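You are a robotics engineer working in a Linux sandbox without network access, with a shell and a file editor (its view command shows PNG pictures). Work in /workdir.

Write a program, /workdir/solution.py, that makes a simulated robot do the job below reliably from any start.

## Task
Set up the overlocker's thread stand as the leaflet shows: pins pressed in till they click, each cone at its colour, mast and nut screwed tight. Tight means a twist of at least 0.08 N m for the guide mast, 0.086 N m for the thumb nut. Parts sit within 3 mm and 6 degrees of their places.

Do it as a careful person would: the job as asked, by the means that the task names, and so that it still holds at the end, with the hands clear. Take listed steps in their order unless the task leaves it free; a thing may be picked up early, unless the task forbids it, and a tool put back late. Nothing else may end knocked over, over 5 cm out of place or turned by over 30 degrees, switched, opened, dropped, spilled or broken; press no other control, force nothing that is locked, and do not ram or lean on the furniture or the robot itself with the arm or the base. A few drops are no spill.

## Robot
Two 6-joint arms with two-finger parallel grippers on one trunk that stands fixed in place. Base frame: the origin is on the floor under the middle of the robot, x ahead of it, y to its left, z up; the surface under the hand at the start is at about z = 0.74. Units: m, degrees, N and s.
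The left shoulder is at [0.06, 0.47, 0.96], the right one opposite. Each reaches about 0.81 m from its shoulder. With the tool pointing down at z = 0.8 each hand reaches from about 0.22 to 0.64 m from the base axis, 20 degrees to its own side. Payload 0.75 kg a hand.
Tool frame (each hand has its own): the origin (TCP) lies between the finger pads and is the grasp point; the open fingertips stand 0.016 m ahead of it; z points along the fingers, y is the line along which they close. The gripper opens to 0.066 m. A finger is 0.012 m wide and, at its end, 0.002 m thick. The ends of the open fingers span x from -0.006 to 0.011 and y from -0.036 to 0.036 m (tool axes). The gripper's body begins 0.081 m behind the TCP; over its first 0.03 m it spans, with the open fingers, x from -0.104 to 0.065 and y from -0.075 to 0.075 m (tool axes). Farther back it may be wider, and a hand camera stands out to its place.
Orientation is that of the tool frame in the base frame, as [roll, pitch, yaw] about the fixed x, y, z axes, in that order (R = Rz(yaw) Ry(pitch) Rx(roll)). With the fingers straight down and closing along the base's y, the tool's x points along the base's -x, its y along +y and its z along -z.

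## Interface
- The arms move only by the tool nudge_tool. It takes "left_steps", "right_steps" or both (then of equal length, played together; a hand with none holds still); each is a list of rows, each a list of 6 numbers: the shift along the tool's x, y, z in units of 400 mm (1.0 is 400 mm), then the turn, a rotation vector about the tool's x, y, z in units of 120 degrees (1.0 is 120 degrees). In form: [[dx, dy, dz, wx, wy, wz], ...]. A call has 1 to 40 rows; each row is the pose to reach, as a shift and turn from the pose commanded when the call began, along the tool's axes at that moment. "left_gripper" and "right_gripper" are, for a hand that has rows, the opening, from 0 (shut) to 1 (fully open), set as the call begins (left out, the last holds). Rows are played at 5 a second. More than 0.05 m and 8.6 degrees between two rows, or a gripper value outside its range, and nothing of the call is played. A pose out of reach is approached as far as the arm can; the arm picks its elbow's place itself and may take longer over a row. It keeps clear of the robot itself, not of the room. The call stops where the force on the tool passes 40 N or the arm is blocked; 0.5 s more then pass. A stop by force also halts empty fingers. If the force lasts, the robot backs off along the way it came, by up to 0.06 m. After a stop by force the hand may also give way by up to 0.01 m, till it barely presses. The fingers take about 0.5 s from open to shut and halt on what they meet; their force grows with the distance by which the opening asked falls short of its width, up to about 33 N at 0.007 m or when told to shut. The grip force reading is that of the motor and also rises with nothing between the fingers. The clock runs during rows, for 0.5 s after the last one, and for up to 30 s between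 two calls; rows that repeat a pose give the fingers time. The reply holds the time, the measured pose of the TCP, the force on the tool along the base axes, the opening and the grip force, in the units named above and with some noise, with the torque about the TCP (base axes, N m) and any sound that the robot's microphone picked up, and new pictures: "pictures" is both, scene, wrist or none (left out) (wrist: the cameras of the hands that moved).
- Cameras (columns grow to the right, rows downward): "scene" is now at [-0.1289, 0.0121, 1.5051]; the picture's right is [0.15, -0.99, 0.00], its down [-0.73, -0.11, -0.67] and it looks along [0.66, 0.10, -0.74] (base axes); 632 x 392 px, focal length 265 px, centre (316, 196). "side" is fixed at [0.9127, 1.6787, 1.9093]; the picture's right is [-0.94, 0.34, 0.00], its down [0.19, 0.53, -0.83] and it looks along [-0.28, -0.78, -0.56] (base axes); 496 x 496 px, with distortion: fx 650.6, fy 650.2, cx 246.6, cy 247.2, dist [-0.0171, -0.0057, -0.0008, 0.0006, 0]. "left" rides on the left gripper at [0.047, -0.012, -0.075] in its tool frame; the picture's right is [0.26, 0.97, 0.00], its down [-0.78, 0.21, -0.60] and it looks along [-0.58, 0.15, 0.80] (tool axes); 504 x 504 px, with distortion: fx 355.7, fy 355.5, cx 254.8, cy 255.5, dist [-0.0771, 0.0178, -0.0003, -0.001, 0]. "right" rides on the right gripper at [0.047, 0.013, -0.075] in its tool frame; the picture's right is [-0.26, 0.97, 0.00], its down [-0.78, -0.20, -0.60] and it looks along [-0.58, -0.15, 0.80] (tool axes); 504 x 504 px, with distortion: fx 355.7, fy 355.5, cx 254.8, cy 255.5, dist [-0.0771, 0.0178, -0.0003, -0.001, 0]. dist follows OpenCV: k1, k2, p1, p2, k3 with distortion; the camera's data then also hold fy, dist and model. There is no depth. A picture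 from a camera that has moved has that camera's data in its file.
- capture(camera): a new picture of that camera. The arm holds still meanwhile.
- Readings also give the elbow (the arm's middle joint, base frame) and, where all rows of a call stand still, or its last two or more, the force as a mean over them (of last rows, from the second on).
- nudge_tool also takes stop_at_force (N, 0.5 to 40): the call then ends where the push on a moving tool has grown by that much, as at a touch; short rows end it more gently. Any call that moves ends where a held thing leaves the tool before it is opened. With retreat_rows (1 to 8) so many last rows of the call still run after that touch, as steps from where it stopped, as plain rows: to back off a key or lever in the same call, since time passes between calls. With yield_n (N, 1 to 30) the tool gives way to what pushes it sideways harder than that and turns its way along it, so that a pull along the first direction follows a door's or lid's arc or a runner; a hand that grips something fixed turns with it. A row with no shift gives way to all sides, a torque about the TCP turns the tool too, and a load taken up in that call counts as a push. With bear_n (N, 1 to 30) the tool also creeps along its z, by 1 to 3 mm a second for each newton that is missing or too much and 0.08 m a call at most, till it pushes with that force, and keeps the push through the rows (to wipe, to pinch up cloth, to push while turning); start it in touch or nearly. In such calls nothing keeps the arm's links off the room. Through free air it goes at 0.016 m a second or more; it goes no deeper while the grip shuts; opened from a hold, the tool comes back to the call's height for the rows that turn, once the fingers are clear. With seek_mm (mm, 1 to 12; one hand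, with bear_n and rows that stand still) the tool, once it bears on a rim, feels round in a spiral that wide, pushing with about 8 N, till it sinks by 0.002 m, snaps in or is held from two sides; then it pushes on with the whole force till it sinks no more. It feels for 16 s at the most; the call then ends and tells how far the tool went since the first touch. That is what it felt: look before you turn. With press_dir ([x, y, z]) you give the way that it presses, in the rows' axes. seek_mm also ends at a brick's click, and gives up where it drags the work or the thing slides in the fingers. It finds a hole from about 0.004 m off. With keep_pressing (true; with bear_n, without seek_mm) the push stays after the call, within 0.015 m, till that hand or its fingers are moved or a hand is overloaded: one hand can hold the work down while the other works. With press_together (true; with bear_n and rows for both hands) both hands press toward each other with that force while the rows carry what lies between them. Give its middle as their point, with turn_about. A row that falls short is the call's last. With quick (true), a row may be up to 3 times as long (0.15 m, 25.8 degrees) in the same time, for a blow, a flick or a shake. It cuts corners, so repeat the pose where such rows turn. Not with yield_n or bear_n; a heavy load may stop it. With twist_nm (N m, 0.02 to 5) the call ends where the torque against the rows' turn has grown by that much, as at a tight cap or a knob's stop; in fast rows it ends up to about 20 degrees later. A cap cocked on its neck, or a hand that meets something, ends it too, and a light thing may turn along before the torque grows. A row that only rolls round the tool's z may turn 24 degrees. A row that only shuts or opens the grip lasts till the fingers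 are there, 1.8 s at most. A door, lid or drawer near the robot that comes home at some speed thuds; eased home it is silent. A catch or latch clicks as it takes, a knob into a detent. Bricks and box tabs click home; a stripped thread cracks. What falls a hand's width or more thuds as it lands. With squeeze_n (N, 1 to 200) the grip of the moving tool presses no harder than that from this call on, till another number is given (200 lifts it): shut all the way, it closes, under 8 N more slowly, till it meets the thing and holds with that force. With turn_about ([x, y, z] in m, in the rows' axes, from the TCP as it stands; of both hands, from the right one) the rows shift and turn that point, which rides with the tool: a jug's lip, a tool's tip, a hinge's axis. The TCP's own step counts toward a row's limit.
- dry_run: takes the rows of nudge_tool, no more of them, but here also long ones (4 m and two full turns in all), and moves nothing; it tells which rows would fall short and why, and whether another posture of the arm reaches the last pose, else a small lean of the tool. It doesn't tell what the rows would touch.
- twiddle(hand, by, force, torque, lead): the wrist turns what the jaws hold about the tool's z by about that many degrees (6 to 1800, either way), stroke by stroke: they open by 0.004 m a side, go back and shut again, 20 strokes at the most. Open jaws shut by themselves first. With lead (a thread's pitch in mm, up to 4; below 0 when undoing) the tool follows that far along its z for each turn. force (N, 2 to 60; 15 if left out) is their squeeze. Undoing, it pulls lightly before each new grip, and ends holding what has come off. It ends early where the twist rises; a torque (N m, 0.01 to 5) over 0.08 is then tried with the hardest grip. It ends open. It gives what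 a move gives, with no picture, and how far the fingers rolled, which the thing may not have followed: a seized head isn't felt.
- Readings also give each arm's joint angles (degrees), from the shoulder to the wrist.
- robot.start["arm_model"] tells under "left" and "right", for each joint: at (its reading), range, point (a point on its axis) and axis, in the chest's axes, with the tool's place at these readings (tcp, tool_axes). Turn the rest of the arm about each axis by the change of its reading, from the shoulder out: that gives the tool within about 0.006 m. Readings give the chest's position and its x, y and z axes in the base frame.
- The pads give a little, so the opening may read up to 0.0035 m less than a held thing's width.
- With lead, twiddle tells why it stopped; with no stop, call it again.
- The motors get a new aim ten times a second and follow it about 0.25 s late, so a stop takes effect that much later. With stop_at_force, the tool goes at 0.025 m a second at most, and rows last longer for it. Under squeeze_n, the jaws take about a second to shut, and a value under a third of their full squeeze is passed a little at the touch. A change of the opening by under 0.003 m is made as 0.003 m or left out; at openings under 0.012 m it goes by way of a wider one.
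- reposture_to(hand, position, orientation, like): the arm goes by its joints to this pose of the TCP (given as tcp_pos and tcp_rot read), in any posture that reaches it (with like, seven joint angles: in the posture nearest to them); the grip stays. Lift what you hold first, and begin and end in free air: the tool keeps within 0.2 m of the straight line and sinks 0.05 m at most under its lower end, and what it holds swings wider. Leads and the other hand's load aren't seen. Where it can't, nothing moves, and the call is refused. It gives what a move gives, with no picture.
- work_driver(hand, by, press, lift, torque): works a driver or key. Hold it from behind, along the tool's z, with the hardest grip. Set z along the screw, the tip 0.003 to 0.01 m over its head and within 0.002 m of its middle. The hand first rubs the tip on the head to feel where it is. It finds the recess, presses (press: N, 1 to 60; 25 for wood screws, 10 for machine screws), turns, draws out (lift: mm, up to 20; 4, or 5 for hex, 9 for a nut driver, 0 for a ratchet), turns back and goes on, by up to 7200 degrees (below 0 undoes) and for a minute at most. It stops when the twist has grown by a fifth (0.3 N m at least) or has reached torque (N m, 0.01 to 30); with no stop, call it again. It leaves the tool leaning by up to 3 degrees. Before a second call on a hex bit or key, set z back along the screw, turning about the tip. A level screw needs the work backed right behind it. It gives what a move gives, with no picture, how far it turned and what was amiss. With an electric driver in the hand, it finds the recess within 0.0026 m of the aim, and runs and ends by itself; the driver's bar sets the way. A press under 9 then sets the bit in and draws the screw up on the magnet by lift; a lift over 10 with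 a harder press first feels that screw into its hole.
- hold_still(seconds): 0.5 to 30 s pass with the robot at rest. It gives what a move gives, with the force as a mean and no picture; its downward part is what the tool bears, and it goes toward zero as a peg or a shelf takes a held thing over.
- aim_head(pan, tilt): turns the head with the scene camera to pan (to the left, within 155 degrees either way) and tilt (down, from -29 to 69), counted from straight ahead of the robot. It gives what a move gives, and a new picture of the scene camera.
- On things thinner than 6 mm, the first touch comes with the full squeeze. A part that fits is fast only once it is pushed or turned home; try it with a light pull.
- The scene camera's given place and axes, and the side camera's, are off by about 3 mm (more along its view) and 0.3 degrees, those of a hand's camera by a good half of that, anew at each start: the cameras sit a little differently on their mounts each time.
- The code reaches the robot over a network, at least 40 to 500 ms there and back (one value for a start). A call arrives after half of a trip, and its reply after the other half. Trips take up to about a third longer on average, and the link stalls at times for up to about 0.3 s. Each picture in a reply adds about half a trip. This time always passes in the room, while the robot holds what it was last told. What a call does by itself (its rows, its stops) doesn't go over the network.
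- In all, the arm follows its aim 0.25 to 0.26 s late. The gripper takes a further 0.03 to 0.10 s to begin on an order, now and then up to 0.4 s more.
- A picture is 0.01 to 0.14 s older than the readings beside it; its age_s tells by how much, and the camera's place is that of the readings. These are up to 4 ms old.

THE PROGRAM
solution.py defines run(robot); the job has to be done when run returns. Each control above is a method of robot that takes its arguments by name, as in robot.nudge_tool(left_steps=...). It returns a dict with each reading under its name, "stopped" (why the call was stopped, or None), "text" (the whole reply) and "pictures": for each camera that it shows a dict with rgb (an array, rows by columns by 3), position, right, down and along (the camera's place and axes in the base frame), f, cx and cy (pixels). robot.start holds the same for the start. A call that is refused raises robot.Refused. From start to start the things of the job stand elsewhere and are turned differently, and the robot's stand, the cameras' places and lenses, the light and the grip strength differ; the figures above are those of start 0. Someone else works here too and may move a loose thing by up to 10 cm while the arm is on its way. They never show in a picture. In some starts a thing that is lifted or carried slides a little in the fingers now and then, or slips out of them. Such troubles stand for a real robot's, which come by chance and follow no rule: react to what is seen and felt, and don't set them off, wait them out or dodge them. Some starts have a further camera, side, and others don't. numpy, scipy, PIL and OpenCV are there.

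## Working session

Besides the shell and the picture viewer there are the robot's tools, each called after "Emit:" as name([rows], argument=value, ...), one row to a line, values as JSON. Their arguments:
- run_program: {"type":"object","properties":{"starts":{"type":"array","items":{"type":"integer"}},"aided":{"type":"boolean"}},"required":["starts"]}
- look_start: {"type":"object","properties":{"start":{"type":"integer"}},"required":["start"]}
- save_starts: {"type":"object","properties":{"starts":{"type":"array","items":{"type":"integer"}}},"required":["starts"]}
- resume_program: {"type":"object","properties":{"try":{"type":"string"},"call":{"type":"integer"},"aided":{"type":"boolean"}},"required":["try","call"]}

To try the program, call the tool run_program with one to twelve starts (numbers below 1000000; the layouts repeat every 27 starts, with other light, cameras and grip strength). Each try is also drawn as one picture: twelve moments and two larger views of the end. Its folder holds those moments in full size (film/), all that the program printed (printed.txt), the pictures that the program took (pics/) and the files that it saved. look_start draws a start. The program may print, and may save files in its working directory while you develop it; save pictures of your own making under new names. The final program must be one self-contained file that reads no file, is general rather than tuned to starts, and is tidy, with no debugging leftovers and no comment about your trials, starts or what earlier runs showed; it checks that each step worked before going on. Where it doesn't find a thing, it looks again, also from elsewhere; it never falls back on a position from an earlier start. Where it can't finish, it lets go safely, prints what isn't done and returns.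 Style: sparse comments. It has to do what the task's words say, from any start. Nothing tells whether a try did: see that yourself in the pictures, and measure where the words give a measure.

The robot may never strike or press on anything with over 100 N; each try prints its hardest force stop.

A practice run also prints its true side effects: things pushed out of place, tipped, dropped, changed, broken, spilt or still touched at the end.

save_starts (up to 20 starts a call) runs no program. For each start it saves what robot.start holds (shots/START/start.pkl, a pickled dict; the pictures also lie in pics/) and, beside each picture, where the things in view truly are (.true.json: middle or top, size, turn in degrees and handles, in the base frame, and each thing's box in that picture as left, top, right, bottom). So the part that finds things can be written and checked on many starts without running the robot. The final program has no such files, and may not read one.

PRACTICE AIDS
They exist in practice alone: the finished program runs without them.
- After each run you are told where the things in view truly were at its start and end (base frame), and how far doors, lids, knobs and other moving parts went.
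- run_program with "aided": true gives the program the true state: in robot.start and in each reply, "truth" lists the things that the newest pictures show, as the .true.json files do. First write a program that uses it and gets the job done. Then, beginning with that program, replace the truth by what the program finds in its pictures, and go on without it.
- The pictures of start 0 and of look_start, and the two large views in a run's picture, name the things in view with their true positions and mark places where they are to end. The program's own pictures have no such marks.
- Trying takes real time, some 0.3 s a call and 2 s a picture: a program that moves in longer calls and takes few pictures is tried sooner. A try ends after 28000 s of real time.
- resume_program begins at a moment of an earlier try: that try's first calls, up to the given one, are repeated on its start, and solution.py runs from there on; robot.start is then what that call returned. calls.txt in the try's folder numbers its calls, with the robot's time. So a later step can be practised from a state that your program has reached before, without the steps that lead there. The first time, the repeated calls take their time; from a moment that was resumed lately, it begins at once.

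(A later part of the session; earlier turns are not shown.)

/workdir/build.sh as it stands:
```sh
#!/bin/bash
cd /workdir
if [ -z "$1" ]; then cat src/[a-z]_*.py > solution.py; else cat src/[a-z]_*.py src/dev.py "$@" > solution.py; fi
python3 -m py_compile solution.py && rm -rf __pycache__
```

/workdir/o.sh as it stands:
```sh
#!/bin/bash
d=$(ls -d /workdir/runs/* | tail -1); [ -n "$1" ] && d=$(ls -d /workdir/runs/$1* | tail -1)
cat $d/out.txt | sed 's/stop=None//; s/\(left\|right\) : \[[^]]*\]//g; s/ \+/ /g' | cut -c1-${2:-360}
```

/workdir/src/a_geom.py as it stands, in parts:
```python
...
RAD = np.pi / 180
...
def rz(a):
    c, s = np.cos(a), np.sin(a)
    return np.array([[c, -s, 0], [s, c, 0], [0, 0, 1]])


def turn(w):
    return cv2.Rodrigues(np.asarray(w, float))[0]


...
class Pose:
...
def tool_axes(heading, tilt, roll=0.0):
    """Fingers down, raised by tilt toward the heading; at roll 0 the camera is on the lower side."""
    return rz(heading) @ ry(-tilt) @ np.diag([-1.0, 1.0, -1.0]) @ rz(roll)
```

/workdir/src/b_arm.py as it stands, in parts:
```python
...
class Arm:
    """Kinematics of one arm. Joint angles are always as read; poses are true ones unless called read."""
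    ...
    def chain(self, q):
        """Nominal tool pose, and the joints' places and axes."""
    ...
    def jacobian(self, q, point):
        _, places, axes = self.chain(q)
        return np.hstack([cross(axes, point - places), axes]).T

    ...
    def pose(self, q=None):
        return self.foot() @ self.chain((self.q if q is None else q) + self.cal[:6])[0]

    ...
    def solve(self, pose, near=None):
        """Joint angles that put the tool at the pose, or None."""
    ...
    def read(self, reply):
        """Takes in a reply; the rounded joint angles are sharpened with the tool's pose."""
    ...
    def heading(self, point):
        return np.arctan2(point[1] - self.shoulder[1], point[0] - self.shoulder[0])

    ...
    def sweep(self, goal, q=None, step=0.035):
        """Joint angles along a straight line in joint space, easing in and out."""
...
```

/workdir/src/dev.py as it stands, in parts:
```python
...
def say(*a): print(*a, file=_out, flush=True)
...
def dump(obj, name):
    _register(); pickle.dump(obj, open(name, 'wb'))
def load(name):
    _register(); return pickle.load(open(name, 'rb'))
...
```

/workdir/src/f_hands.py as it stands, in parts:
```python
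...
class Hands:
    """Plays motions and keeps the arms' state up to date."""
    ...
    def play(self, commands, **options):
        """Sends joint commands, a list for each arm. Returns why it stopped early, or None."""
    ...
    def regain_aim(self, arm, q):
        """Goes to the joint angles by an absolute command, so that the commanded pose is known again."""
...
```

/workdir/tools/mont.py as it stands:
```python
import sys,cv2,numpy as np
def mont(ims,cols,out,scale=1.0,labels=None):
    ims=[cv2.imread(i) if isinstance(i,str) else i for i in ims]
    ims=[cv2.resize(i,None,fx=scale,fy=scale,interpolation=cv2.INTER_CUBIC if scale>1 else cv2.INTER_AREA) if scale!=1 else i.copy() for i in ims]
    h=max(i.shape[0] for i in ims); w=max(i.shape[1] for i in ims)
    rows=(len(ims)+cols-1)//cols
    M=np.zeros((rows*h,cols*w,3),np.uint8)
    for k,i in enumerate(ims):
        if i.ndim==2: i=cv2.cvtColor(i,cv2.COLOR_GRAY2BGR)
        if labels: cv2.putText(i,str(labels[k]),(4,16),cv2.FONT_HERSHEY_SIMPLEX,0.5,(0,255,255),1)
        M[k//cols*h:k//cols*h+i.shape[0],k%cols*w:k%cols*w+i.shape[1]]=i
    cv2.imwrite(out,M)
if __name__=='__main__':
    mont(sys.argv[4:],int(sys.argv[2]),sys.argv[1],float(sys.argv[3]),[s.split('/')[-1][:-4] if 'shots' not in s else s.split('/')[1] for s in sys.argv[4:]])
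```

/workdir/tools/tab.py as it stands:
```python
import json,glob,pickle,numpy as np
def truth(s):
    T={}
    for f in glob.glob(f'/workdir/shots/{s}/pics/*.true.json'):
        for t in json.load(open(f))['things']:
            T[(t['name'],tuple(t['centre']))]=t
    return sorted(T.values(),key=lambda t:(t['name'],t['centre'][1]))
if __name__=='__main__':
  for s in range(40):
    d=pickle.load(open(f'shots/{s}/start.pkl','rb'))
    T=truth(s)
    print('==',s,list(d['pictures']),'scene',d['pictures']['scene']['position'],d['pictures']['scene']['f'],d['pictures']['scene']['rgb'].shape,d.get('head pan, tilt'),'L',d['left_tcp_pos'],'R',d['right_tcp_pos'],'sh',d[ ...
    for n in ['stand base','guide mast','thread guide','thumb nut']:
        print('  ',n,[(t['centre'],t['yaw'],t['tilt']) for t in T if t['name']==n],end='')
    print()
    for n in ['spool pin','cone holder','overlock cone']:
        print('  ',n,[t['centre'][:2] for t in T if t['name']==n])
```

```bash
cd /workdir; ./o.sh "" 600
```

```text
open [462.25 91.13 960.92] q5 1.9 Mz 0.02 0.0366 None [([0.458, 0.092, 0.874], [0.762, 0.986], 0, -96.0)]
back [462.2 91.25 960.92] q5 149.5 Mz 0.0 0.0366 None [([0.458, 0.092, 0.874], [0.762, 0.986], 0, -96.0)]
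shut [460.27 90.04 960.42] q5 149.5 Mz 0.0 0.0189 None [([0.459, 0.092, 0.874], [0.762, 0.986], 0, -96.0)]
 roll [460.29 90.27 960.15] q5 90.5 Mz 0.04 0.0189 None [([0.46, 0.092, 0.874], [0.762, 0.986], 0, -155.0)]
 roll [459.25 91.9 960.22] q5 30.1 Mz 0.05 0.0189 None [([0.459, 0.092, 0.874], [0.762, 0.986], 0, 145.0)]
 roll [459.73 93. 959.6 ] q5 -29.8 Mz 0.02 0.0189 None [([0.459, 0.092, 0.874], [0.762, 0.986], 0, 85.0)]
 roll [461.01 92.63 959.58] q5 -89.7 Mz 0.01 0.0189 None [([0.459, 0.092, 0.873], [0.761, 0.985], 0, 25.0)]
 roll [461.36 91.15 959.13] q5 -149.7 Mz 0.05 0.0189 None [([0.459, 0.092, 0.873], [0.761, 0.985], 0, -35.0)]
open [461.75 91.21 959.09] q5 -150.2 Mz 0.04 0.0357 None [([0.459, 0.092, 0.873], [0.761, 0.985], 0, -35.0)]
back [462. 90.29 961.49] q5 149.0 Mz 0.0 0.0357 None [([0.459, 0.092, 0.873], [0.761, 0.985], 0, -35.0)]
shut [460.84 88.78 961.2 ] q5 149.8 Mz -0.04 0.0195 None [([0.459, 0.092, 0.873], [0.761, 0.985], 0, -35.0)]
 roll [459.53 89.19 959.57] q5 90.5 Mz 0.09 0.0189 None [([0.46, 0.092, 0.873], [0.761, 0.985], 1, -96.0)]
 roll [461.27 92.16 959.55] q5 30.2 Mz 0.07 0.0189 None [([0.461, 0.092, 0.873], [0.761, 0.985], 1, -157.0)]
 roll [461.91 94.02 958.81] q5 -29.7 Mz -0.01 0.0186 None [([0.46, 0.092, 0.873], [0.761, 0.985], 1, 142.0)]
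 roll [461.83 93.45 958.55] q5 -89.3 Mz 0.04 0.0186 None [([0.459, 0.092, 0.873], [0.761, 0.985], 0, 82.0)]
 roll [462.53 91.02 958.3 ] q5 -149.6 Mz 0.03 0.0186 None [([0.459, 0.092, 0.872], [0.76, 0.984], 0, 22.0)]
open [462.43 91.22 957.93] q5 -150.1 Mz 0.03 0.0366 None [([0.459, 0.092, 0.872], [0.76, 0.984], 0, 22.0)]
back [462.05 91.4 955.81] q5 149.3 Mz 0.03 0.0366 None [([0.459, 0.092, 0.872], [0.76, 0.984], 0, 22.0)]
shut [460.66 90.59 955.74] q5 149.7 Mz -0.01 0.018 None [([0.459, 0.092, 0.872], [0.76, 0.984], 0, 22.0)]
 roll [459.65 90.92 955.55] q5 90.5 Mz 0.07 0.018 None [([0.459, 0.092, 0.872], [0.76, 0.984], 0, -37.0)]
 roll [459.5 91.73 955.43] q5 30.7 Mz 0.06 0.018 None [([0.459, 0.092, 0.872], [0.76, 0.984], 0, -97.0)]
 roll [460.12 92.3 955.16] q5 -29.6 Mz 0.04 0.018 None [([0.459, 0.092, 0.872], [0.76, 0.984], 0, -157.0)]
 roll [460.89 92.13 955.12] q5 -89.3 Mz 0.06 0.018 None [([0.459, 0.092, 0.872], [0.76, 0.984], 0, 143.0)]
 roll [461.09 91.24 954.72] q5 -149.4 Mz 0.05 0.018 None [([0.459, 0.092, 0.872], [0.76, 0.984], 0, 83.0)]
open [461.86 91.65 955.04] q5 -149.8 Mz 0.05 0.036 None [([0.459, 0.092, 0.872], [0.76, 0.984], 0, 83.0)]
back [462.74 89.99 955.51] q5 149.1 Mz 0.02 0.036 None [([0.459, 0.092, 0.872], [0.76, 0.984], 0, 83.0)]
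shut [460.65 89.39 955.46] q5 149.6 Mz -0.04 0.0183 None [([0.459, 0.092, 0.872], [0.76, 0.984], 0, 83.0)]
 roll [459.24 89.64 955.04] q5 90.4 Mz 0.04 0.0183 None [([0.459, 0.092, 0.871], [0.759, 0.983], 0, 24.0)]
 roll [459.08 91.91 954.82] q5 30.3 Mz 0.08 0.0183 None [([0.46, 0.092, 0.871], [0.759, 0.983], 0, -36.0)]
 roll [460.92 93.49 954.66] q5 -29.9 Mz -0.01 0.0183 None [([0.46, 0.092, 0.871], [0.759, 0.983], 0, -96.0)]
 roll [461.66 93. 954.51] q5 -89.5 Mz 0.08 0.0183 None [([0.459, 0.092, 0.871], [0.759, 0.983], 0, -155.0)]
 roll [462.13 91.33 954.19] q5 -149.7 Mz 0.03 0.0183 None [([0.459, 0.092, 0.871], [0.759, 0.983], 0, 144.0)]
open [462.17 91.28 954.28] q5 -150.3 Mz -0.02 0.0363 None [([0.459, 0.092, 0.871], [0.759, 0.983], 0, 144.0)]
back [462.27 90.95 954.74] q5 149.5 Mz -0.02 0.0363 None [([0.459, 0.092, 0.871], [0.759, 0.983], 0, 144.0)]
shut [460.84 89.9 954.44] q5 149.8 Mz -0.03 0.0183 None [([0.459, 0.092, 0.871], [0.759, 0.983], 0, 144.0)]
 roll [459.6 90.25 954.46] q5 90.8 Mz 0.01 0.0183 None [([0.459, 0.092, 0.871], [0.759, 0.983], 0, 85.0)]
 roll [459.21 91.38 954.14] q5 30.8 Mz 0.07 0.0183 None [([0.459, 0.091, 0.87], [0.758, 0.982], 0, 24.0)]
 roll [460.13 92.52 953.89] q5 -29.0 Mz 0.06 0.0183 None [([0.459, 0.091, 0.87], [0.758, 0.982], 0, -35.0)]
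 roll [459.1 89.86 953.7 ] q5 -88.1 Mz 0.34 0.018 None [([0.459, 0.092, 0.87], [0.758, 0.982], 0, -51.0)]
 roll [461.4 91.51 953.21] q5 -148.5 Mz 0.21 0.018 None [([0.459, 0.092, 0.87], [0.758, 0.982], 0, -51.0)]
open [461.48 91.29 953.52] q5 -149.6 Mz 0.02 0.036 None [([0.459, 0.092, 0.87], [0.758, 0.982], 0, -51.0)]
back [462.55 90.21 955.3 ] q5 148.9 Mz 0.0 0.036 None [([0.459, 0.092, 0.87], [0.758, 0.982], 0, -51.0)]
shut [461.32 89.41 955.07] q5 149.4 Mz -0.05 0.0186 None [([0.459, 0.092, 0.87], [0.758, 0.982], 0, -51.0)]
 roll [459. 89.43 954.28] q5 91.5 Mz 0.36 0.0183 None [([0.459, 0.092, 0.87], [0.758, 0.982], 0, -51.0)]
 roll [461.91 91.06 953.8 ] q5 31.0 Mz 0.26 0.0183 None [([0.459, 0.092, 0.87], [0.758, 0.982], 0, -51.0)]
 roll [460.83 88.95 953.05] q5 -29.0 Mz 0.25 0.018 None [([0.459, 0.092, 0.87], [0.758, 0.982], 0, -51.0)]
 roll [458.29 88.38 950.61] q5 -88.4 Mz 0.37 0.0177 None [([0.46, 0.092, 0.87], [0.758, 0.982], 0, -51.0)]
 roll [461.46 91.24 950.4 ] q5 -148.8 Mz 0.29 0.0174 None [([0.459, 0.091, 0.87], [0.758, 0.982], 0, -51.0)]
```

```bash
cd /workdir
cat tools/e4.py tools/e5.py; python3 - <<'E'
import pickle
L=pickle.load(open('runs/016_start0/log.pkl','rb'))
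S=set()
for e in L:
    for l in e['reply']['text'].split('\n'):
        if not l.startswith(('left','right','clock','chest','head')): S.add(l[:100])
print(list(S)[:10]); print(L[-2]['reply'].keys())
E
```

```text
def run(robot):
    robot = Rec(robot)
    try: main(robot)
    except Exception: say(traceback.format_exc()); print('EXC')
    robot.save()
def main(robot):
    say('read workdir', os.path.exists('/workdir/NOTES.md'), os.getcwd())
    H = Hands(robot)
    B = truth_of(robot.start, 'stand base')[0]
    base = flat(*B['centre'][:2], B['yaw'] * RAD)
    rng = np.random.default_rng(0)
    data = []
    for k in range(14):
        goals = {}
        for arm in H.arms:
            while True:
                p = np.array([rng.uniform(0.25, 0.62), arm.side * rng.uniform(0.14, 0.5), rng.uniform(0.93, 1.05)])
                if arm.side > 0 and p[0] > 0.45: p[2] = 1.06
                g = Pose(p, tool_axes(arm.heading(p) + rng.uniform(-.4, .4), rng.uniform(0, 50) * RAD))
                q = arm.solve(g)
                if q is not None and q[4] > 0.4: break
            goals[arm] = q
        lag0 = {a: a.lag.copy() for a in H.arms}; q0 = {a: a.q for a in H.arms}
        H.follow({a: a.sweep(q) for a, q in goals.items()})
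        for a, q in goals.items():
            data.append((a.name, 'big', q0[a], q, a.q, lag0[a], a.lag.copy()))
        for a, q in goals.items():
            g = a.pose(q)
            es = [norm(a.pose().p - g.p)]
            for it in range(4):
                l0, qq = a.lag.copy(), a.q
                H.follow({a: [q]}); es.append(norm(a.pose().p - g.p))
                data.append((a.name, 'small', qq, q, a.q, l0, a.lag.copy()))
            g = g.moved([0, 0, -0.02]); e2 = []
            for it in range(2):
                path = a.line(g, 0.004)
                if path is None: break
                l0, qq = a.lag.copy(), a.q
                H.follow({a: path}); e2.append((a.pose().p - g.p) * 1e3)
                data.append((a.name, 'line', qq, path[-1], a.q, l0, a.lag.copy()))
                g = g.moved([0, 0, -0.01])
            say(a.name, np.array(es) * 1e3, *e2, (a.lag / RAD).ravel())
    pickle.dump(data, open('data.pkl', 'wb'))
    r = robot.capture(camera='left'); say(list(r), r['text'])
def run(robot):
    robot = Rec(robot)
    try: main(robot)
    except Exception: say(traceback.format_exc()); print('EXC')
    robot.save()
def main(robot):
    H = Hands(robot)
    Q = {}
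    for a in H.arms:
        p = np.array([0.38, a.side * 0.15, 0.95])
        g = Pose(p, tool_axes(a.heading(p) + 0.3 * a.side, 30 * RAD))
        Q[a] = a.solve(g)
        H.take(robot.reposture_to(hand=a.name, position=list(p), orientation=list(Rotation.from_matrix(g.R).as_euler('xyz', degrees=True))))
        a.aim = g
    sc = np.array([1, 2, 1, 1, 1, 1])
    def go(d, n=1):
        H.play({a: [Q[a] + d * sc * RAD] * n for a in H.arms})
        say('%5.2f' % d, *[(a.q - Q[a]) / RAD - d * sc for a in H.arms])
    go(0); go(0)
    for d in np.arange(1.0, 1.5, 0.04): go(d)
    for k in range(3): go(1.48)
    for d in np.arange(1.4, -0.5, -0.1): go(d)
    for d in (2, -1, 2, -1, 2, -1): go(d, 4)
    for k in range(3): go(-1, 4)
['taken']
dict_keys(['stopped', 'text', 'clock', 'left_tcp_pos', 'left_tcp_rot', 'left_contact_force', 'left_moment', 'left_opening', 'left_grasp_force', 'left_joint angles', 'left_elbow', 'right_tcp_pos', 'right_tcp_rot', 'right_contact_force', 'right_moment', 'right_opening', 'right_grasp_force', 'right_joint angles', 'right_elbow', "left joints allow a turn about the tool's z of", 'chest position', 'chest axes', 'head pan, tilt', 'truth', 'pictures'])
```

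```bash
cd /workdir; python3 - <<'E'
import sys; sys.path.insert(0,'tools')
from off import *
L=pickle.load(open('runs/008_start0/log.pkl','rb')); a=Arm('left',L[0]['reply'])
p=np.array([0.38,0.15,0.95]); g=Pose(p,tool_axes(a.heading(p)+0.3,30*RAD)); Q=a.solve(g); a.aim=g
for e in L[1:]:
    r=e['reply']; kw=e['kw']; a.read(r)
    if 'left_steps' in kw:
        s=np.array(kw['left_steps'][-1]); a.aim=a.aim@Pose(s[:3]*.4,turn(s[3:]*120*RAD))
    qc=a.solve(a.aim,a.q)
    tau=a.jacobian(a.q,a.pose().p).T@np.r_[r['left_contact_force'],r['left_moment']]
    print('%5.2f'%((qc-Q)[0]/RAD),(a.q-Q)/RAD,(a.q-qc)/RAD,tau)
E
```

```text
 0.00 [-0.25  0.12 -0.2   0.25  0.45  0.08] [-0.25  0.12 -0.2   0.25  0.45  0.08] [-0.43 -2.48 -2.39 -0.27 -0.44  0.03]
 0.00 [-0.21  0.12 -0.1   0.23  0.37  0.08] [-0.21  0.12 -0.1   0.23  0.37  0.08] [ 0.12 -2.18 -2.02 -0.13 -0.34  0.03]
 0.00 [-0.2   0.13 -0.08  0.22  0.35  0.05] [-0.2   0.13 -0.08  0.22  0.35  0.05] [-0.23 -1.36 -1.03 -0.1  -0.    0.04]
 0.00 [-0.2   0.2  -0.07  0.22  0.34  0.06] [-0.2   0.2  -0.07  0.22  0.34  0.06] [-0.38 -1.49 -1.52 -0.21 -0.22  0.02]
 1.00 [0.84 1.92 1.2  1.15 0.65 0.61] [-0.16 -0.08  0.2   0.15 -0.35 -0.39] [ 0.08 -1.1  -0.66 -0.07 -0.25 -0.02]
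 1.04 [0.87 2.13 1.21 1.35 0.94 0.48] [-0.17  0.05  0.17  0.31 -0.1  -0.56] [-0.03 -1.59 -1.46 -0.11 -0.41  0.01]
 1.08 [0.9  2.3  1.21 1.33 0.94 0.57] [-0.18  0.14  0.13  0.25 -0.14 -0.51] [-0.27 -1.82 -1.16 -0.15 -0.26 -0.  ]
 1.12 [0.93 2.31 1.36 1.23 0.94 0.68] [-0.19  0.07  0.24  0.11 -0.18 -0.44] [-0.22 -2.24 -2.41 -0.23 -0.61  0.02]
 1.16 [0.97 2.34 1.41 1.24 1.04 0.69] [-0.19  0.02  0.25  0.08 -0.12 -0.47] [-0.53 -1.39 -0.38 -0.17  0.04  0.01]
 1.20 [1.04 2.42 1.42 1.16 1.06 0.91] [-0.16  0.02  0.22 -0.04 -0.14 -0.29] [-0.41 -1.92 -1.67 -0.26 -0.32 -0.01]
 1.24 [1.09 2.58 1.44 1.17 1.06 0.99] [-0.15  0.1   0.2  -0.07 -0.18 -0.25] [-0.65 -1.29 -0.51 -0.19 -0.02  0.02]
 1.28 [1.16 2.63 1.48 1.14 1.14 1.09] [-0.12  0.07  0.2  -0.14 -0.14 -0.19] [-0.51 -0.82  0.34 -0.09  0.3   0.02]
 1.32 [1.18 2.71 1.48 1.13 1.15 1.27] [-0.14  0.07  0.16 -0.19 -0.17 -0.05] [-0.49 -1.67 -1.16 -0.21 -0.19  0.01]
 1.36 [1.26 2.75 1.52 1.11 1.25 1.46] [-0.1   0.03  0.16 -0.25 -0.11  0.1 ] [-0.41 -1.74 -1.51 -0.17 -0.31  0.05]
 1.40 [1.28 2.92 1.52 1.05 1.28 1.6 ] [-0.12  0.12  0.12 -0.35 -0.12  0.2 ] [-0.28 -1.04 -0.46 -0.09 -0.07  0.01]
 1.44 [1.34 2.94 1.62 1.04 1.27 1.69] [-0.1   0.06  0.18 -0.4  -0.17  0.25] [-0.51 -1.99 -2.31 -0.3  -0.63  0.04]
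 1.48 [1.35 3.04 1.65 1.72 1.49 1.58] [-0.13  0.08  0.17  0.24  0.01  0.1 ] [-0.12 -1.18  0.04 -0.06  0.21 -0.01]
 1.48 [1.35 3.05 1.65 1.74 1.48 1.51] [-0.13  0.09  0.17  0.26  0.    0.03] [-0.17 -0.63  0.51 -0.01  0.3  -0.  ]
 1.48 [1.35 3.05 1.66 1.74 1.48 1.51] [-0.13  0.09  0.18  0.26  0.    0.03] [-0.23 -0.97  0.17 -0.08  0.23 -0.02]
 1.48 [1.36 3.04 1.69 1.75 1.55 1.51] [-0.12  0.08  0.21  0.27  0.07  0.03] [-0.56 -0.76  0.11 -0.16  0.18 -0.01]
 1.40 [1.28 3.11 1.66 1.75 1.52 1.  ] [-0.12  0.31  0.26  0.35  0.12 -0.4 ] [ 0.16 -0.81 -0.24  0.1   0.18  0.06]
 1.30 [1.29 3.14 1.61 1.66 1.65 1.09] [-0.01  0.54  0.31  0.36  0.35 -0.21] [ 0.41 -0.16  1.19  0.16  0.83 -0.  ]
 1.20 [1.21 3.13 1.62 1.26 1.57 1.31] [0.01 0.73 0.42 0.06 0.37 0.11] [-0.49  0.8   2.03  0.08  0.99  0.01]
 1.10 [1.23 3.13 1.61 1.24 1.26 1.  ] [ 0.13  0.93  0.51  0.14  0.16 -0.1 ] [ 0.37  0.01  0.13  0.1   0.23 -0.  ]
 1.00 [1.18 3.12 1.6  1.25 1.25 0.88] [ 0.18  1.12  0.6   0.25  0.25 -0.12] [0.03 1.23 2.12 0.28 0.9  0.07]
 0.90 [1.06 3.12 1.49 0.93 1.06 0.9 ] [ 0.16  1.32  0.59  0.03  0.16 -0.  ] [0.23 0.92 0.29 0.13 0.08 0.01]
 0.80 [1.04 3.11 1.47 0.85 1.06 0.91] [0.24 1.51 0.67 0.05 0.26 0.11] [ 0.45  1.9   2.11  0.26  0.53 -0.04]
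 0.70 [0.99 3.06 1.4  0.67 1.04 0.91] [ 0.29  1.66  0.7  -0.03  0.34  0.21] [0.09 2.35 2.54 0.28 0.68 0.  ]
 0.60 [0.77 3.04 1.24 0.73 0.97 0.77] [0.17 1.84 0.64 0.13 0.37 0.17] [ 0.37  2.04  1.71  0.21  0.53 -0.01]
 0.50 [0.63 3.03 1.12 0.35 0.94 0.8 ] [ 0.13  2.03  0.62 -0.15  0.44  0.3 ] [0.15 2.17 0.81 0.2  0.01 0.03]
 0.40 [0.62 3.   0.98 0.22 0.84 0.89] [ 0.22  2.2   0.58 -0.18  0.44  0.49] [ 0.11  3.28  2.9   0.25  0.56 -0.03]
 0.30 [0.49 2.73 0.94 0.26 0.45 0.3 ] [ 0.19  2.13  0.64 -0.04  0.15  0.  ] [ 0.7   1.63 -0.45  0.23 -0.61  0.05]
 0.20 [0.37 2.63 0.9  0.37 0.45 0.09] [ 0.17  2.23  0.7   0.17  0.25 -0.11] [0.03 3.15 2.39 0.23 0.29 0.  ]
 0.10 [0.36 2.37 0.83 0.06 0.26 0.19] [ 0.26  2.17  0.73 -0.04  0.16  0.09] [ 0.78  2.24  0.68  0.28 -0.13 -0.01]
 0.00 [ 0.17  2.25  0.61  0.35  0.27 -0.1 ] [ 0.17  2.25  0.61  0.35  0.27 -0.1 ] [ 0.32  3.01  2.28  0.25  0.23 -0.04]
-0.10 [ 0.16  2.09  0.51  0.01  0.27 -0.02] [0.26 2.29 0.61 0.11 0.37 0.08] [0.55 3.07 2.36 0.44 0.4  0.07]
-0.20 [ 0.06  1.7   0.48 -0.08 -0.06 -0.02] [0.26 2.1  0.68 0.12 0.14 0.18] [ 0.21  1.91 -0.12  0.09 -0.4   0.03]
-0.30 [-0.03  1.64  0.43 -0.47 -0.05 -0.04] [ 0.27  2.24  0.73 -0.17  0.25  0.26] [0.31 2.6  1.37 0.27 0.13 0.02]
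-0.40 [-0.14  1.31  0.41 -0.57 -0.35 -0.03] [ 0.26  2.11  0.81 -0.17  0.05  0.37] [ 0.19  1.59 -0.18  0.08 -0.34  0.03]
 2.00 [2.24 4.05 2.34 1.94 1.57 2.19] [ 0.24  0.05  0.34 -0.06 -0.43  0.19] [ 0.01 -1.09 -0.62 -0.09 -0.21 -0.02]
-1.00 [-0.53  0.23 -0.09 -1.18 -0.75 -0.33] [ 0.47  2.23  0.91 -0.18  0.25  0.67] [0.33 2.54 1.82 0.32 0.51 0.06]
 2.00 [1.84 4.   2.48 1.93 1.35 1.78] [-0.16 -0.    0.48 -0.07 -0.65 -0.22] [ 0.05 -1.62 -1.65 -0.22 -0.44 -0.07]
-1.00 [-1.01  0.38 -0.03 -0.88 -1.17 -1.03] [-0.01  2.38  0.97  0.12 -0.17 -0.03] [-0.09  2.82  2.49  0.29  0.89  0.07]
 2.00 [1.82 4.13 2.22 1.83 1.56 2.09] [-0.18  0.13  0.22 -0.17 -0.44  0.09] [ 0.03 -1.55 -1.58 -0.2  -0.65 -0.04]
-1.00 [-1.    0.25 -0.18 -0.78 -0.95 -1.14] [-0.    2.25  0.82  0.22  0.05 -0.14] [0.11 3.04 2.4  0.27 0.62 0.02]
-1.00 [-1.    0.24 -0.29 -0.76 -0.95 -1.12] [ 0.    2.24  0.71  0.24  0.05 -0.12] [0.29 1.99 1.55 0.27 0.4  0.05]
-1.00 [-1.01  0.21 -0.38 -0.84 -0.93 -1.1 ] [-0.01  2.21  0.62  0.16  0.07 -0.1 ] [0.04 2.27 1.54 0.19 0.36 0.03]
-1.00 [-1.01  0.14 -0.4  -0.83 -0.96 -1.11] [-0.01  2.14  0.6   0.17  0.04 -0.11] [-0.08  2.31  1.24  0.21  0.15  0.08]
```

```bash
cd /workdir; cat > tools/e12.py <<'E'
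def main(robot):
    H = Hands(robot)
    Q = {}
    for a in H.arms:
        p = np.array([0.38, a.side * 0.15, 0.95])
        g = Pose(p, tool_axes(a.heading(p) + 0.3 * a.side, 30 * RAD))
        Q[a] = a.solve(g); H.regain_aim(a, Q[a])
    sc = np.array([1, 2, 1, 1, 1, 1])
    w = np.array([0, 0, 0, 0, 0, 1.0]) * RAD
    def go(d, n=1):
        H.play({a: [Q[a] + d * sc * RAD + w * amp] + [Q[a] + d * sc * RAD] * n for a, amp in zip(H.arms, (1.5, 3))})
        say('%5.2f' % d, *[(a.q - Q[a]) / RAD - d * sc for a in H.arms])
    go(0); go(0)
    for d in np.arange(1.0, 1.5, 0.04): go(d)
    for k in range(2): go(1.48)
    for d in np.arange(1.4, -0.3, -0.1): go(d)
    for d in (2, -1, 2, -1): go(d, 4)
    for k in range(2): go(-1, 4)
E
./build.sh tools/ecommon.py tools/e12.py
```

```text
(no output)
```

Emit:
run_program(starts=[0], aided=true)

```text
start 0: the program ran to its end; ended at 51 s after 42 calls; force stops 0; side effects: none; picture: runs/017_start0/film.png
truly, at the start (base frame, m): stand base middle [0.416, 0.091, 0.756], turned -89.0 degrees; cone holder middle [0.255, 0.361, 0.757], turned 75.0 degrees; overlock cone middle [0.638, -0.231, 0.792], turned 67.0 degrees; cone holder middle [0.59, 0.125, 0.757], turned -62.0 degrees; overlock cone middle [0.37, -0.193, 0.792], turned -140.0 degrees; cone holder middle [0.271, 0.171, 0.757], turned -123.0 degrees; overlock cone middle [0.393, -0.352, 0.792], turned 162.0 degrees; cone holder middle [0.264, -0.054, 0.757], turned 76.0 degrees; overlock cone middle [0.516, -0.202, 0.792], turned 60.0 degrees; thread guide middle [0.368, 0.443, 0.753], turned -85.0 degrees; spool pin middle [0.52, 0.47, 0.791], turned -62.0 degrees; spool pin middle [0.539, 0.435, 0.791], turned -62.0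 degrees; spool pin middle [0.557, 0.399, 0.791], turned -62.0 degrees; spool pin middle [0.576, 0.364, 0.791], turned -62.0 degrees; guide mast middle [0.598, 0.322, 0.858], turned -62.0 degrees; thumb nut middle [0.274, -0.198, 0.75], turned 167.0 degrees
truly, at the end (base frame, m): stand base middle [0.416, 0.091, 0.756], turned -89.0 degrees; cone holder middle [0.255, 0.361, 0.757], turned 75.0 degrees; overlock cone middle [0.638, -0.231, 0.792], turned 67.0 degrees; cone holder middle [0.59, 0.125, 0.757], turned -62.0 degrees; overlock cone middle [0.37, -0.193, 0.792], turned -140.0 degrees; cone holder middle [0.271, 0.171, 0.757], turned -123.0 degrees; overlock cone middle [0.393, -0.352, 0.792], turned 162.0 degrees; cone holder middle [0.264, -0.054, 0.757], turned 76.0 degrees; overlock cone middle [0.516, -0.202, 0.792], turned 60.0 degrees; thread guide middle [0.368, 0.443, 0.753], turned -85.0 degrees; spool pin middle [0.52, 0.47, 0.791], turned -62.0 degrees; spool pin middle [0.539, 0.435, 0.791], turned -62.0 degrees; spool pin middle [0.557, 0.399, 0.791], turned -62.0 degrees; spool pin middle [0.576, 0.364, 0.791], turned -62.0 degrees; guide mast middle [0.598, 0.322, 0.858], turned -62.0 degrees; thumb nut middle [0.274, -0.198, 0.75], turned 167.0 degrees
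```

```bash
cd /workdir; ./o.sh
```

```text
 0.00 [-0.14 0.16 0.13 0.11 0.05 -0.04] [-0.07 2.09 -0.01 0.42 0.18 -0.31]
 0.00 [-0.05 0.21 0.12 0.05 0.04 0.3 ] [-0.07 2.03 0.19 0.28 0.15 0.22]
 1.00 [-0.06 -0.01 0.07 -0.15 -0.16 0.49] [-0.06 0.02 0.28 0.04 -0.36 0.2 ]
 1.04 [-0.05 0.25 0.08 -0.08 0.02 0.24] [-0.07 0. 0.35 0.12 0.09 0.15]
 1.08 [-0.09 0.27 0.12 -0.04 0.06 0.41] [-0.02 -0.01 0.33 -0.14 0.06 0.71]
 1.12 [-0.14 0.21 0.09 0.13 0.13 0.18] [-0.01 0.01 0.29 -0.2 0.04 0.48]
 1.16 [-0.12 0.18 0.05 -0. 0.09 0.26] [-0.02 -0.06 0.27 0.05 0.09 0.2 ]
 1.20 [-0.17 0.16 0.05 0.15 0.07 0.2 ] [-0.05 -0.01 0.21 -0.17 0.07 0.77]
 1.24 [-0.05 0.14 0.06 -0.21 0.02 0.53] [-0.08 0.06 0.25 0.01 0.1 0.46]
 1.28 [-0.09 0.16 0.14 0.16 0.08 -0. ] [-0.01 0.15 0.21 -0.15 0.05 0.79]
 1.32 [-0.12 0.18 0.12 0.14 0.13 0.26] [ 0.01 0.07 0.18 -0.09 0.12 0.68]
 1.36 [-0.12 0.1 0.13 -0.14 0.08 0.43] [ 0.07 0.09 0.16 -0.22 0.09 0.74]
 1.40 [-0.15 0.21 0.1 0.32 0.05 0.07] [ 0.04 0.01 0.2 -0.14 0.07 0.8 ]
 1.44 [-0.03 0.14 0.09 -0.08 0. 0.34] [0.03 0.06 0.16 0.1 0.12 0.35]
 1.48 [-0.08 0.07 0.12 0.35 -0.02 -0.31] [-0. 0.05 0.21 -0.05 0.07 0.19]
 1.48 [-0.09 0.09 0.14 0.27 0.09 0. ] [ 0.06 0.08 0.23 -0.12 0.15 0.14]
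 1.48 [-0.02 0.1 0.16 -0.04 0.09 0.21] [ 0.04 0.19 0.23 -0.03 0.18 0.43]
 1.40 [0.06 0.32 0.22 0.04 0.27 0.39] [0.13 0.41 0.28 0.23 0.24 0.08]
 1.30 [ 0.14 0.51 0.32 0.24 0.25 -0.09] [0.13 0.61 0.38 0.24 0.33 0.21]
 1.20 [ 0.06 0.71 0.41 -0.15 0.27 0.6 ] [0.22 0.82 0.44 0.14 0.27 0.19]
 1.10 [ 0.14 0.9 0.48 0.24 0.34 -0.29] [0.18 1. 0.41 0.24 0.37 0.17]
 1.00 [0.11 1.12 0.5 0.35 0.34 0.18] [-0. 1.23 0.42 0.46 0.46 -0.31]
 0.90 [ 0.2 1.29 0.61 -0.03 0.28 0.61] [0.09 1.34 0.54 0.16 0.36 0.19]
 0.80 [ 0.24 1.52 0.52 -0.08 0.07 0.49] [0.16 1.53 0.61 0.24 0.25 0.28]
 0.70 [ 0.2 1.64 0.63 -0.03 0.07 0.4 ] [0.09 1.73 0.63 0.26 0.25 0.09]
 0.60 [0.1 1.82 0.71 0.12 0.14 0.16] [ 0.17 1.92 0.68 -0.06 0.24 0.49]
 0.50 [0.19 2.01 0.62 0.04 0.27 0.29] [ 0.25 2.11 0.72 -0.16 0.26 0.61]
 0.40 [ 0.2 2.15 0.61 -0.14 0.16 0.69] [0.33 2.24 0.53 0.01 0.36 0.47]
 0.30 [0.1 2.13 0.7 0.14 0.06 0.08] [0.17 2.13 0.59 0.03 0.25 0.39]
 0.20 [0.16 2.23 0.63 0.14 0.17 0.09] [0.07 2.13 0.51 0.24 0.35 0.08]
 0.10 [0.09 2.15 0.72 0.04 0.16 0.17] [ 0.1 2.21 0.51 -0.27 0.36 0.67]
-0.00 [ 0.15 2.22 0.71 -0.09 0.27 0.57] [-0.04 2.31 0.52 0.61 0.36 -0.63]
-0.10 [0.06 2.22 0.7 0.04 0.35 0.29] [0.03 2.24 0.59 0.33 0.24 0. ]
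-0.20 [0.16 2.23 0.52 0.12 0.44 0.28] [ 0.06 2.3 0.5 0.32 0.35 -0.04]
 2.00 [-0.03 0.3 -0.23 -0.08 -0.05 0.28] [-0.08 0.15 0.14 0.22 -0.15 -0.12]
-1.00 [ 0.19 2.24 0.61 0.05 0.46 -0.01] [0.15 2.11 0.88 0.13 0.16 0.19]
 2.00 [ 0.19 0.36 -0.07 -0.53 -0.04 0.79] [-0.23 -0.08 0.31 0.14 -0.14 -0.03]
-1.00 [ 0.17 2.04 1.11 -0.09 0.24 0.07] [0.19 2.22 0.72 0.11 0.05 0.26]
-1.00 [ 0.16 1.96 0.75 0.25 0.17 -0.12] [ 0.19 2.13 0.69 -0.18 0.04 0.69]
-1.00 [ 0.17 1.91 0.7 -0.36 0.16 0.69] [ 0.07 2.12 0.63 0.26 -0.05 -0.3 ]
```

```bash
cd /workdir; cat > tools/e13.py <<'E'
def main(robot):
    H = Hands(robot); rng = np.random.default_rng(1); data = []
    for a in H.arms: H.regain_aim(a, a.solve(Pose([0.3, 0.35 * a.side, 1.08], tool_axes(0, 0))))
    for k in range(16):
        Q = {}
        for arm in H.arms:
            while True:
                p = np.array([rng.uniform(0.25, 0.7), arm.side * rng.uniform(0.15, 0.5), rng.uniform(0.9, 1.05)])
                if arm.side > 0 and p[0] > 0.4: p[2] = 1.06
                q = arm.solve(Pose(p, tool_axes(arm.heading(p) + rng.uniform(-.4, .4), rng.uniform(-10, 50) * RAD)))
                if q is not None and q[4] > 0.4 and q[2] > 30 * RAD: break
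            Q[arm] = q
        way = rng.choice([-1, 1], 6); way[2] = -way[1]
        d = np.array([1, 3, 2, 1.5, 1.5, 1.5]) * RAD * way
        H.play({a: a.sweep(q - d) for a, q in Q.items()})
        for sgn in (1, -1):
            H.play({a: [q - sgn * d] * 2 + [q - sgn * d * s for s in (.6, .3, .1)] + [q] * 4 for a, q in Q.items()})
            for a, q in Q.items():
                r = H.reply
                data.append((a.name, q, way * sgn, a.q - q, a.jacobian(a.q, a.pose().p).T @ np.r_[r[a.name + '_contact_force'], r[a.name + '_moment']]))
    pickle.dump(data, open('data.pkl', 'wb')); say(H.reply['text'])
E
./build.sh tools/ecommon.py tools/e13.py
```

```text
(no output)
```

Emit:
run_program(starts=[0,7,12], aided=true)

```text
start 0: the program ran to its end; ended at 131 s after 50 calls; force stops 0; side effects: none; picture: runs/018_start0/film.png
truly, at the start (base frame, m): stand base middle [0.416, 0.091, 0.756], turned -89.0 degrees; cone holder middle [0.255, 0.361, 0.757], turned 75.0 degrees; overlock cone middle [0.638, -0.231, 0.792], turned 67.0 degrees; cone holder middle [0.59, 0.125, 0.757], turned -62.0 degrees; overlock cone middle [0.37, -0.193, 0.792], turned -140.0 degrees; cone holder middle [0.271, 0.171, 0.757], turned -123.0 degrees; overlock cone middle [0.393, -0.352, 0.792], turned 162.0 degrees; cone holder middle [0.264, -0.054, 0.757], turned 76.0 degrees; overlock cone middle [0.516, -0.202, 0.792], turned 60.0 degrees; thread guide middle [0.368, 0.443, 0.753], turned -85.0 degrees; spool pin middle [0.52, 0.47, 0.791], turned -62.0 degrees; spool pin middle [0.539, 0.435, 0.791], turned -62.0 degrees; spool pin middle [0.557, 0.399, 0.791], turned -62.0 degrees; spool pin middle [0.576, 0.364, 0.791], turned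 -62.0 degrees; guide mast middle [0.598, 0.322, 0.858], turned -62.0 degrees; thumb nut middle [0.274, -0.198, 0.75], turned 167.0 degrees
truly, at the end (base frame, m): stand base middle [0.416, 0.091, 0.756], turned -89.0 degrees; cone holder middle [0.255, 0.361, 0.757], turned 75.0 degrees; overlock cone middle [0.638, -0.231, 0.792], turned 67.0 degrees; cone holder middle [0.59, 0.125, 0.757], turned -62.0 degrees; overlock cone middle [0.37, -0.193, 0.792], turned -140.0 degrees; cone holder middle [0.271, 0.171, 0.757], turned -123.0 degrees; overlock cone middle [0.393, -0.352, 0.792], turned 162.0 degrees; cone holder middle [0.264, -0.054, 0.757], turned 76.0 degrees; overlock cone middle [0.516, -0.202, 0.792], turned 60.0 degrees; thread guide middle [0.368, 0.443, 0.753], turned -85.0 degrees; spool pin middle [0.52, 0.47, 0.791], turned -62.0 degrees; spool pin middle [0.539, 0.435, 0.791], turned -62.0 degrees; spool pin middle [0.557, 0.399, 0.791], turned -62.0 degrees; spool pin middle [0.576, 0.364, 0.791], turned -62.0 degrees; guide mast middle [0.598, 0.322, 0.858], turned -62.0 degrees; thumb nut middle [0.274, -0.198, 0.75], turned 167.0 degrees

start 7: the program ran to its end; ended at 130 s after 50 calls; force stops 0; side effects: none; picture: runs/018_start7/film.png
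truly, at the start (base frame, m): stand base middle [0.439, -0.045, 0.756], turned -91.0 degrees; cone holder middle [0.592, 0.091, 0.757], turned -34.0 degrees; overlock cone middle [0.518, -0.355, 0.792], turned -103.0 degrees; cone holder middle [0.556, -0.071, 0.757], turned 52.0 degrees; overlock cone middle [0.348, -0.258, 0.792], turned 42.0 degrees; cone holder middle [0.283, -0.033, 0.757], turned 71.0 degrees; overlock cone middle [0.436, -0.407, 0.792], turned -97.0 degrees; cone holder middle [0.321, -0.379, 0.757], turned -174.0 degrees; overlock cone middle [0.595, -0.187, 0.792], turned 95.0 degrees; thread guide middle [0.317, 0.351, 0.75], turned 130.0 degrees; spool pin middle [0.516, 0.366, 0.791], turned -66.0 degrees; spool pin middle [0.533, 0.329, 0.791], turned -66.0 degrees; spool pin middle [0.549, 0.293, 0.791], turned -66.0 degrees; spool pin middle [0.565, 0.256, 0.791], turned -66.0 degrees; guide mast middle [0.585, 0.212, 0.858], turned -66.0 degrees; thumb nut middle [0.246, -0.271, 0.75], turned 147.0 degrees
truly, at the end (base frame, m): stand base middle [0.439, -0.045, 0.756], turned -91.0 degrees; cone holder middle [0.592, 0.091, 0.757], turned -34.0 degrees; overlock cone middle [0.518, -0.355, 0.792], turned -103.0 degrees; cone holder middle [0.556, -0.071, 0.757], turned 52.0 degrees; overlock cone middle [0.348, -0.258, 0.792], turned 42.0 degrees; cone holder middle [0.283, -0.033, 0.757], turned 71.0 degrees; overlock cone middle [0.436, -0.407, 0.792], turned -97.0 degrees; cone holder middle [0.321, -0.379, 0.757], turned -174.0 degrees; overlock cone middle [0.595, -0.187, 0.792], turned 95.0 degrees; thread guide middle [0.317, 0.351, 0.75], turned 130.0 degrees; spool pin middle [0.516, 0.366, 0.791], turned -66.0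 degrees; spool pin middle [0.533, 0.329, 0.791], turned -66.0 degrees; spool pin middle [0.549, 0.293, 0.791], turned -66.0 degrees; spool pin middle [0.565, 0.256, 0.791], turned -66.0 degrees; guide mast middle [0.585, 0.212, 0.858], turned -66.0 degrees; thumb nut middle [0.246, -0.271, 0.75], turned 147.0 degrees

start 12: the program ran to its end; ended at 130 s after 50 calls; force stops 0; side effects: none; picture: runs/018_start12/film.png
truly, at the start (base frame, m): stand base middle [0.457, 0.004, 0.756], turned -88.0 degrees; cone holder middle [0.597, -0.088, 0.757], turned 97.0 degrees; overlock cone middle [0.634, -0.341, 0.792], turned 76.0 degrees; cone holder middle [0.31, -0.025, 0.757], turned -128.0 degrees; overlock cone middle [0.434, -0.208, 0.792], turned -113.0 degrees; cone holder middle [0.339, -0.185, 0.757], turned -101.0 degrees; overlock cone middle [0.443, -0.367, 0.792], turned -41.0 degrees; cone holder middle [0.336, 0.169, 0.757], turned 98.0 degrees; overlock cone middle [0.581, -0.205, 0.792], turned 162.0 degrees; thread guide middle [0.394, 0.371, 0.75], turned 141.0 degrees; spool pin middle [0.635, 0.385, 0.791], turned -106.0 degrees; spool pin middle [0.624, 0.346, 0.791], turned -106.0 degrees; spool pin middle [0.613, 0.308, 0.791], turned -106.0 degrees; spool pin middle [0.602, 0.269, 0.791], turned -106.0 degrees; guide mast middle [0.589, 0.223, 0.858], turned -106.0 degrees; thumb nut middle [0.386, -0.282, 0.75], turned -45.0 degrees
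truly, at the end (base frame, m): stand base middle [0.457, 0.004, 0.756], turned -88.0 degrees; cone holder middle [0.597, -0.088, 0.757], turned 97.0 degrees; overlock cone middle [0.634, -0.341, 0.792], turned 76.0 degrees; cone holder middle [0.31, -0.025, 0.757], turned -128.0 degrees; overlock cone middle [0.434, -0.208, 0.792], turned -113.0 degrees; cone holder middle [0.339, -0.185, 0.757], turned -101.0 degrees; overlock cone middle [0.443, -0.367, 0.792], turned -41.0 degrees; cone holder middle [0.336, 0.169, 0.757], turned 98.0 degrees; overlock cone middle [0.581, -0.205, 0.792], turned 162.0 degrees; thread guide middle [0.394, 0.371, 0.75], turned 141.0 degrees; spool pin middle [0.635, 0.385, 0.791], turned -106.0 degrees; spool pin middle [0.624, 0.346, 0.791], turned -106.0 degrees; spool pin middle [0.613, 0.308, 0.791], turned -106.0 degrees; spool pin middle [0.602, 0.269, 0.791], turned -106.0 degrees; guide mast middle [0.589, 0.223, 0.858], turned -106.0 degrees; thumb nut middle [0.386, -0.282, 0.75], turned -45.0 degrees
```

```bash
cd /workdir; ./o.sh | grep -i mean; cat > tools/sag.py <<'E'
import sys; sys.path.insert(0,'tools')
from off import *
for s in (0,7,12):
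    D=pickle.load(open(f'runs/018_start{s}/data.pkl','rb')); st=pickle.load(open(f'runs/018_start{s}/log.pkl','rb'))[0]['reply']
    for n in('left','right'):
        a=Arm(n,st); d=[e for e in D if e[0]==n]
        q,way,lag,tau=[np.array([e[k] for e in d]) for k in(1,2,3,4)]
        G=np.array([-a.jacobian(x,a.chain(x)[0]([0,0,-.1]))[2] for x in q])
        o=[]
        for j in range(6):
            A=np.c_[-way[:,j],np.ones(len(q))]
            if j in(1,2,3,4): A=np.c_[A,G[:,j]]
            k=np.linalg.lstsq(A,lag[:,j]/RAD,rcond=None)[0]; t=(tau[:,j]*-way[:,j]).mean()
            o.append(f'{k} r{np.std(A@k-lag[:,j]/RAD):.2f} t{t:.2f}')
        print(s,n[0],' | '.join(o))
E
python3 tools/sag.py
```

```text
left_mean force: [7.26, -4.99, -0.81]
right_mean force: [9.54, 0.01, -1.56]
0 l [ 0.07 -0.09] r0.14 t0.26 | [ 1.03 -0.16  3.19] r0.24 t-0.55 | [ 0.5   0.68 -0.88] r0.19 t3.64 | [0.13 0.04 4.1 ] r0.20 t0.07 | [ 0.22 -0.09  3.62] r0.14 t0.43 | [ 0.2  -0.12] r0.25 t0.02
0 r [ 0.12 -0.05] r0.10 t0.09 | [ 1.02 -0.24  3.43] r0.26 t-0.29 | [ 0.37  0.67 -0.95] r0.18 t3.13 | [ 0.1  -0.02  9.37] r0.18 t0.05 | [ 0.22 -0.05  4.72] r0.18 t0.58 | [ 0.22 -0.06] r0.21 t0.02
7 l [ 0.09 -0.07] r0.15 t0.26 | [ 0.89 -0.35  3.62] r0.29 t-0.31 | [ 0.38  0.97 -1.94] r0.23 t3.01 | [0.18 0.07 4.51] r0.14 t0.09 | [ 0.23 -0.03  4.01] r0.15 t0.28 | [ 0.17 -0.13] r0.22 t0.02
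7 r [ 0.14 -0.08] r0.13 t0.02 | [ 0.87 -0.16  3.01] r0.27 t-0.47 | [ 0.43 -0.2   1.84] r0.17 t3.24 | [0.18 0.05 4.88] r0.21 t0.06 | [0.25 0.   2.97] r0.16 t0.50 | [ 0.16 -0.16] r0.28 t0.02
12 l [ 0.12 -0.06] r0.14 t0.20 | [ 0.91 -0.41  3.66] r0.22 t-0.73 | [0.51 0.23 0.56] r0.18 t3.64 | [0.11 0.01 9.73] r0.16 t0.05 | [ 0.27 -0.08  4.4 ] r0.17 t0.45 | [ 0.21 -0.05] r0.23 t0.02
12 r [ 0.07 -0.04] r0.12 t0.07 | [ 0.9  -0.17  3.12] r0.24 t-0.50 | [ 0.35 -0.36  2.41] r0.23 t3.15 | [0.1  0.04 1.74] r0.17 t0.05 | [ 0.21 -0.02  2.16] r0.18 t0.52 | [ 0.17 -0.08] r0.25 t0.02
```

```bash
cd /workdir
cat >> tools/sag.py <<'E'
R=[];T=[]
for s in (0,7,12):
    D=pickle.load(open(f'runs/018_start{s}/data.pkl','rb')); st=pickle.load(open(f'runs/018_start{s}/log.pkl','rb'))[0]['reply']
    for n in('left','right'):
        a=Arm(n,st)
        for _,q,way,lag,tau in [e for e in D if e[0]==n]:
            G=-a.jacobian(q,a.chain(q)[0]([0,0,-.1]))[2]
            m=np.array([-.07,-.25,.42,0,-.04,-.1])+np.array([0,3.3,0,5,3.6,0])*G-way*np.array([.11,.95,.42,.14,.23,.19])
            r=lag/RAD-m; R.append(r); P=a.chain(q)[0]; e=a.jacobian(q,P.p)@(r*RAD); h=rz(a.heading(P.p))
            T.append(np.r_[e[:3]@h*1e3,e[3:]@h/RAD])
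R=np.array(R);T=np.array(T); print(R.std(0),T.mean(0),T.std(0)); print(np.corrcoef(R.T))
print('pair corr',[np.corrcoef(R[0::2,j],R[1::2,j])[0,1].round(2) for j in range(6)])
E
python3 tools/sag.py | tail -8
```

```text
[0.13 0.27 0.21 0.19 0.17 0.25] [ 0.16  0.11  0.13 -0.   -0.02  0.02] [0.69 0.66 1.91 0.14 0.28 0.13]
[[ 1.   -0.12 -0.03 -0.64  0.1   0.71]
 [-0.12  1.   -0.34  0.11  0.27 -0.03]
 [-0.03 -0.34  1.   -0.01 -0.65 -0.03]
 [-0.64  0.11 -0.01  1.   -0.07 -0.68]
 [ 0.1   0.27 -0.65 -0.07  1.    0.13]
 [ 0.71 -0.03 -0.03 -0.68  0.13  1.  ]]
pair corr [np.float64(0.15), np.float64(-0.59), np.float64(0.15), np.float64(0.01), np.float64(0.17), np.float64(-0.02)]
```

```bash
cd /workdir; cat > /tmp/f.py <<'E'
exec(open('tools/sag.py').read().split('for s in')[0])
X=[]
for s in (0,7,12):
    D=pickle.load(open(f'runs/018_start{s}/data.pkl','rb')); st=pickle.load(open(f'runs/018_start{s}/log.pkl','rb'))[0]['reply']
    for n in('left','right'):
        a=Arm(n,st)
        for _,q,way,lag,tau in [e for e in D if e[0]==n]:
            X.append(np.r_[way,lag/RAD,-a.jacobian(q,a.chain(q)[0]([0,0,-.1]))[2]])
X=np.array(X)
for j in range(6):
    w,l,g=X[:,j],X[:,6+j],X[:,12+j]
    A=np.c_[np.ones(len(w)),g,-w,-w*abs(g)]; k=np.linalg.lstsq(A,l,rcond=None)[0]; print(j,k,np.std(A@k-l).round(3),g.min().round(2),g.max().round(2))
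E
python3 /tmp/f.py
```

```text
0 [-0.07  0.    0.1   0.  ] 0.134 0.0 0.0
1 [-0.25  3.34  0.28  1.72] 0.165 0.15 0.59
2 [ 0.29  0.29  0.46 -0.12] 0.212 0.26 0.37
3 [0.03 5.6  0.13 0.22] 0.187 -0.03 0.04
4 [-0.03  3.38  0.26 -0.7 ] 0.167 -0.01 0.07
5 [-0.1   0.    0.19  0.  ] 0.247 -0.0 0.0
```

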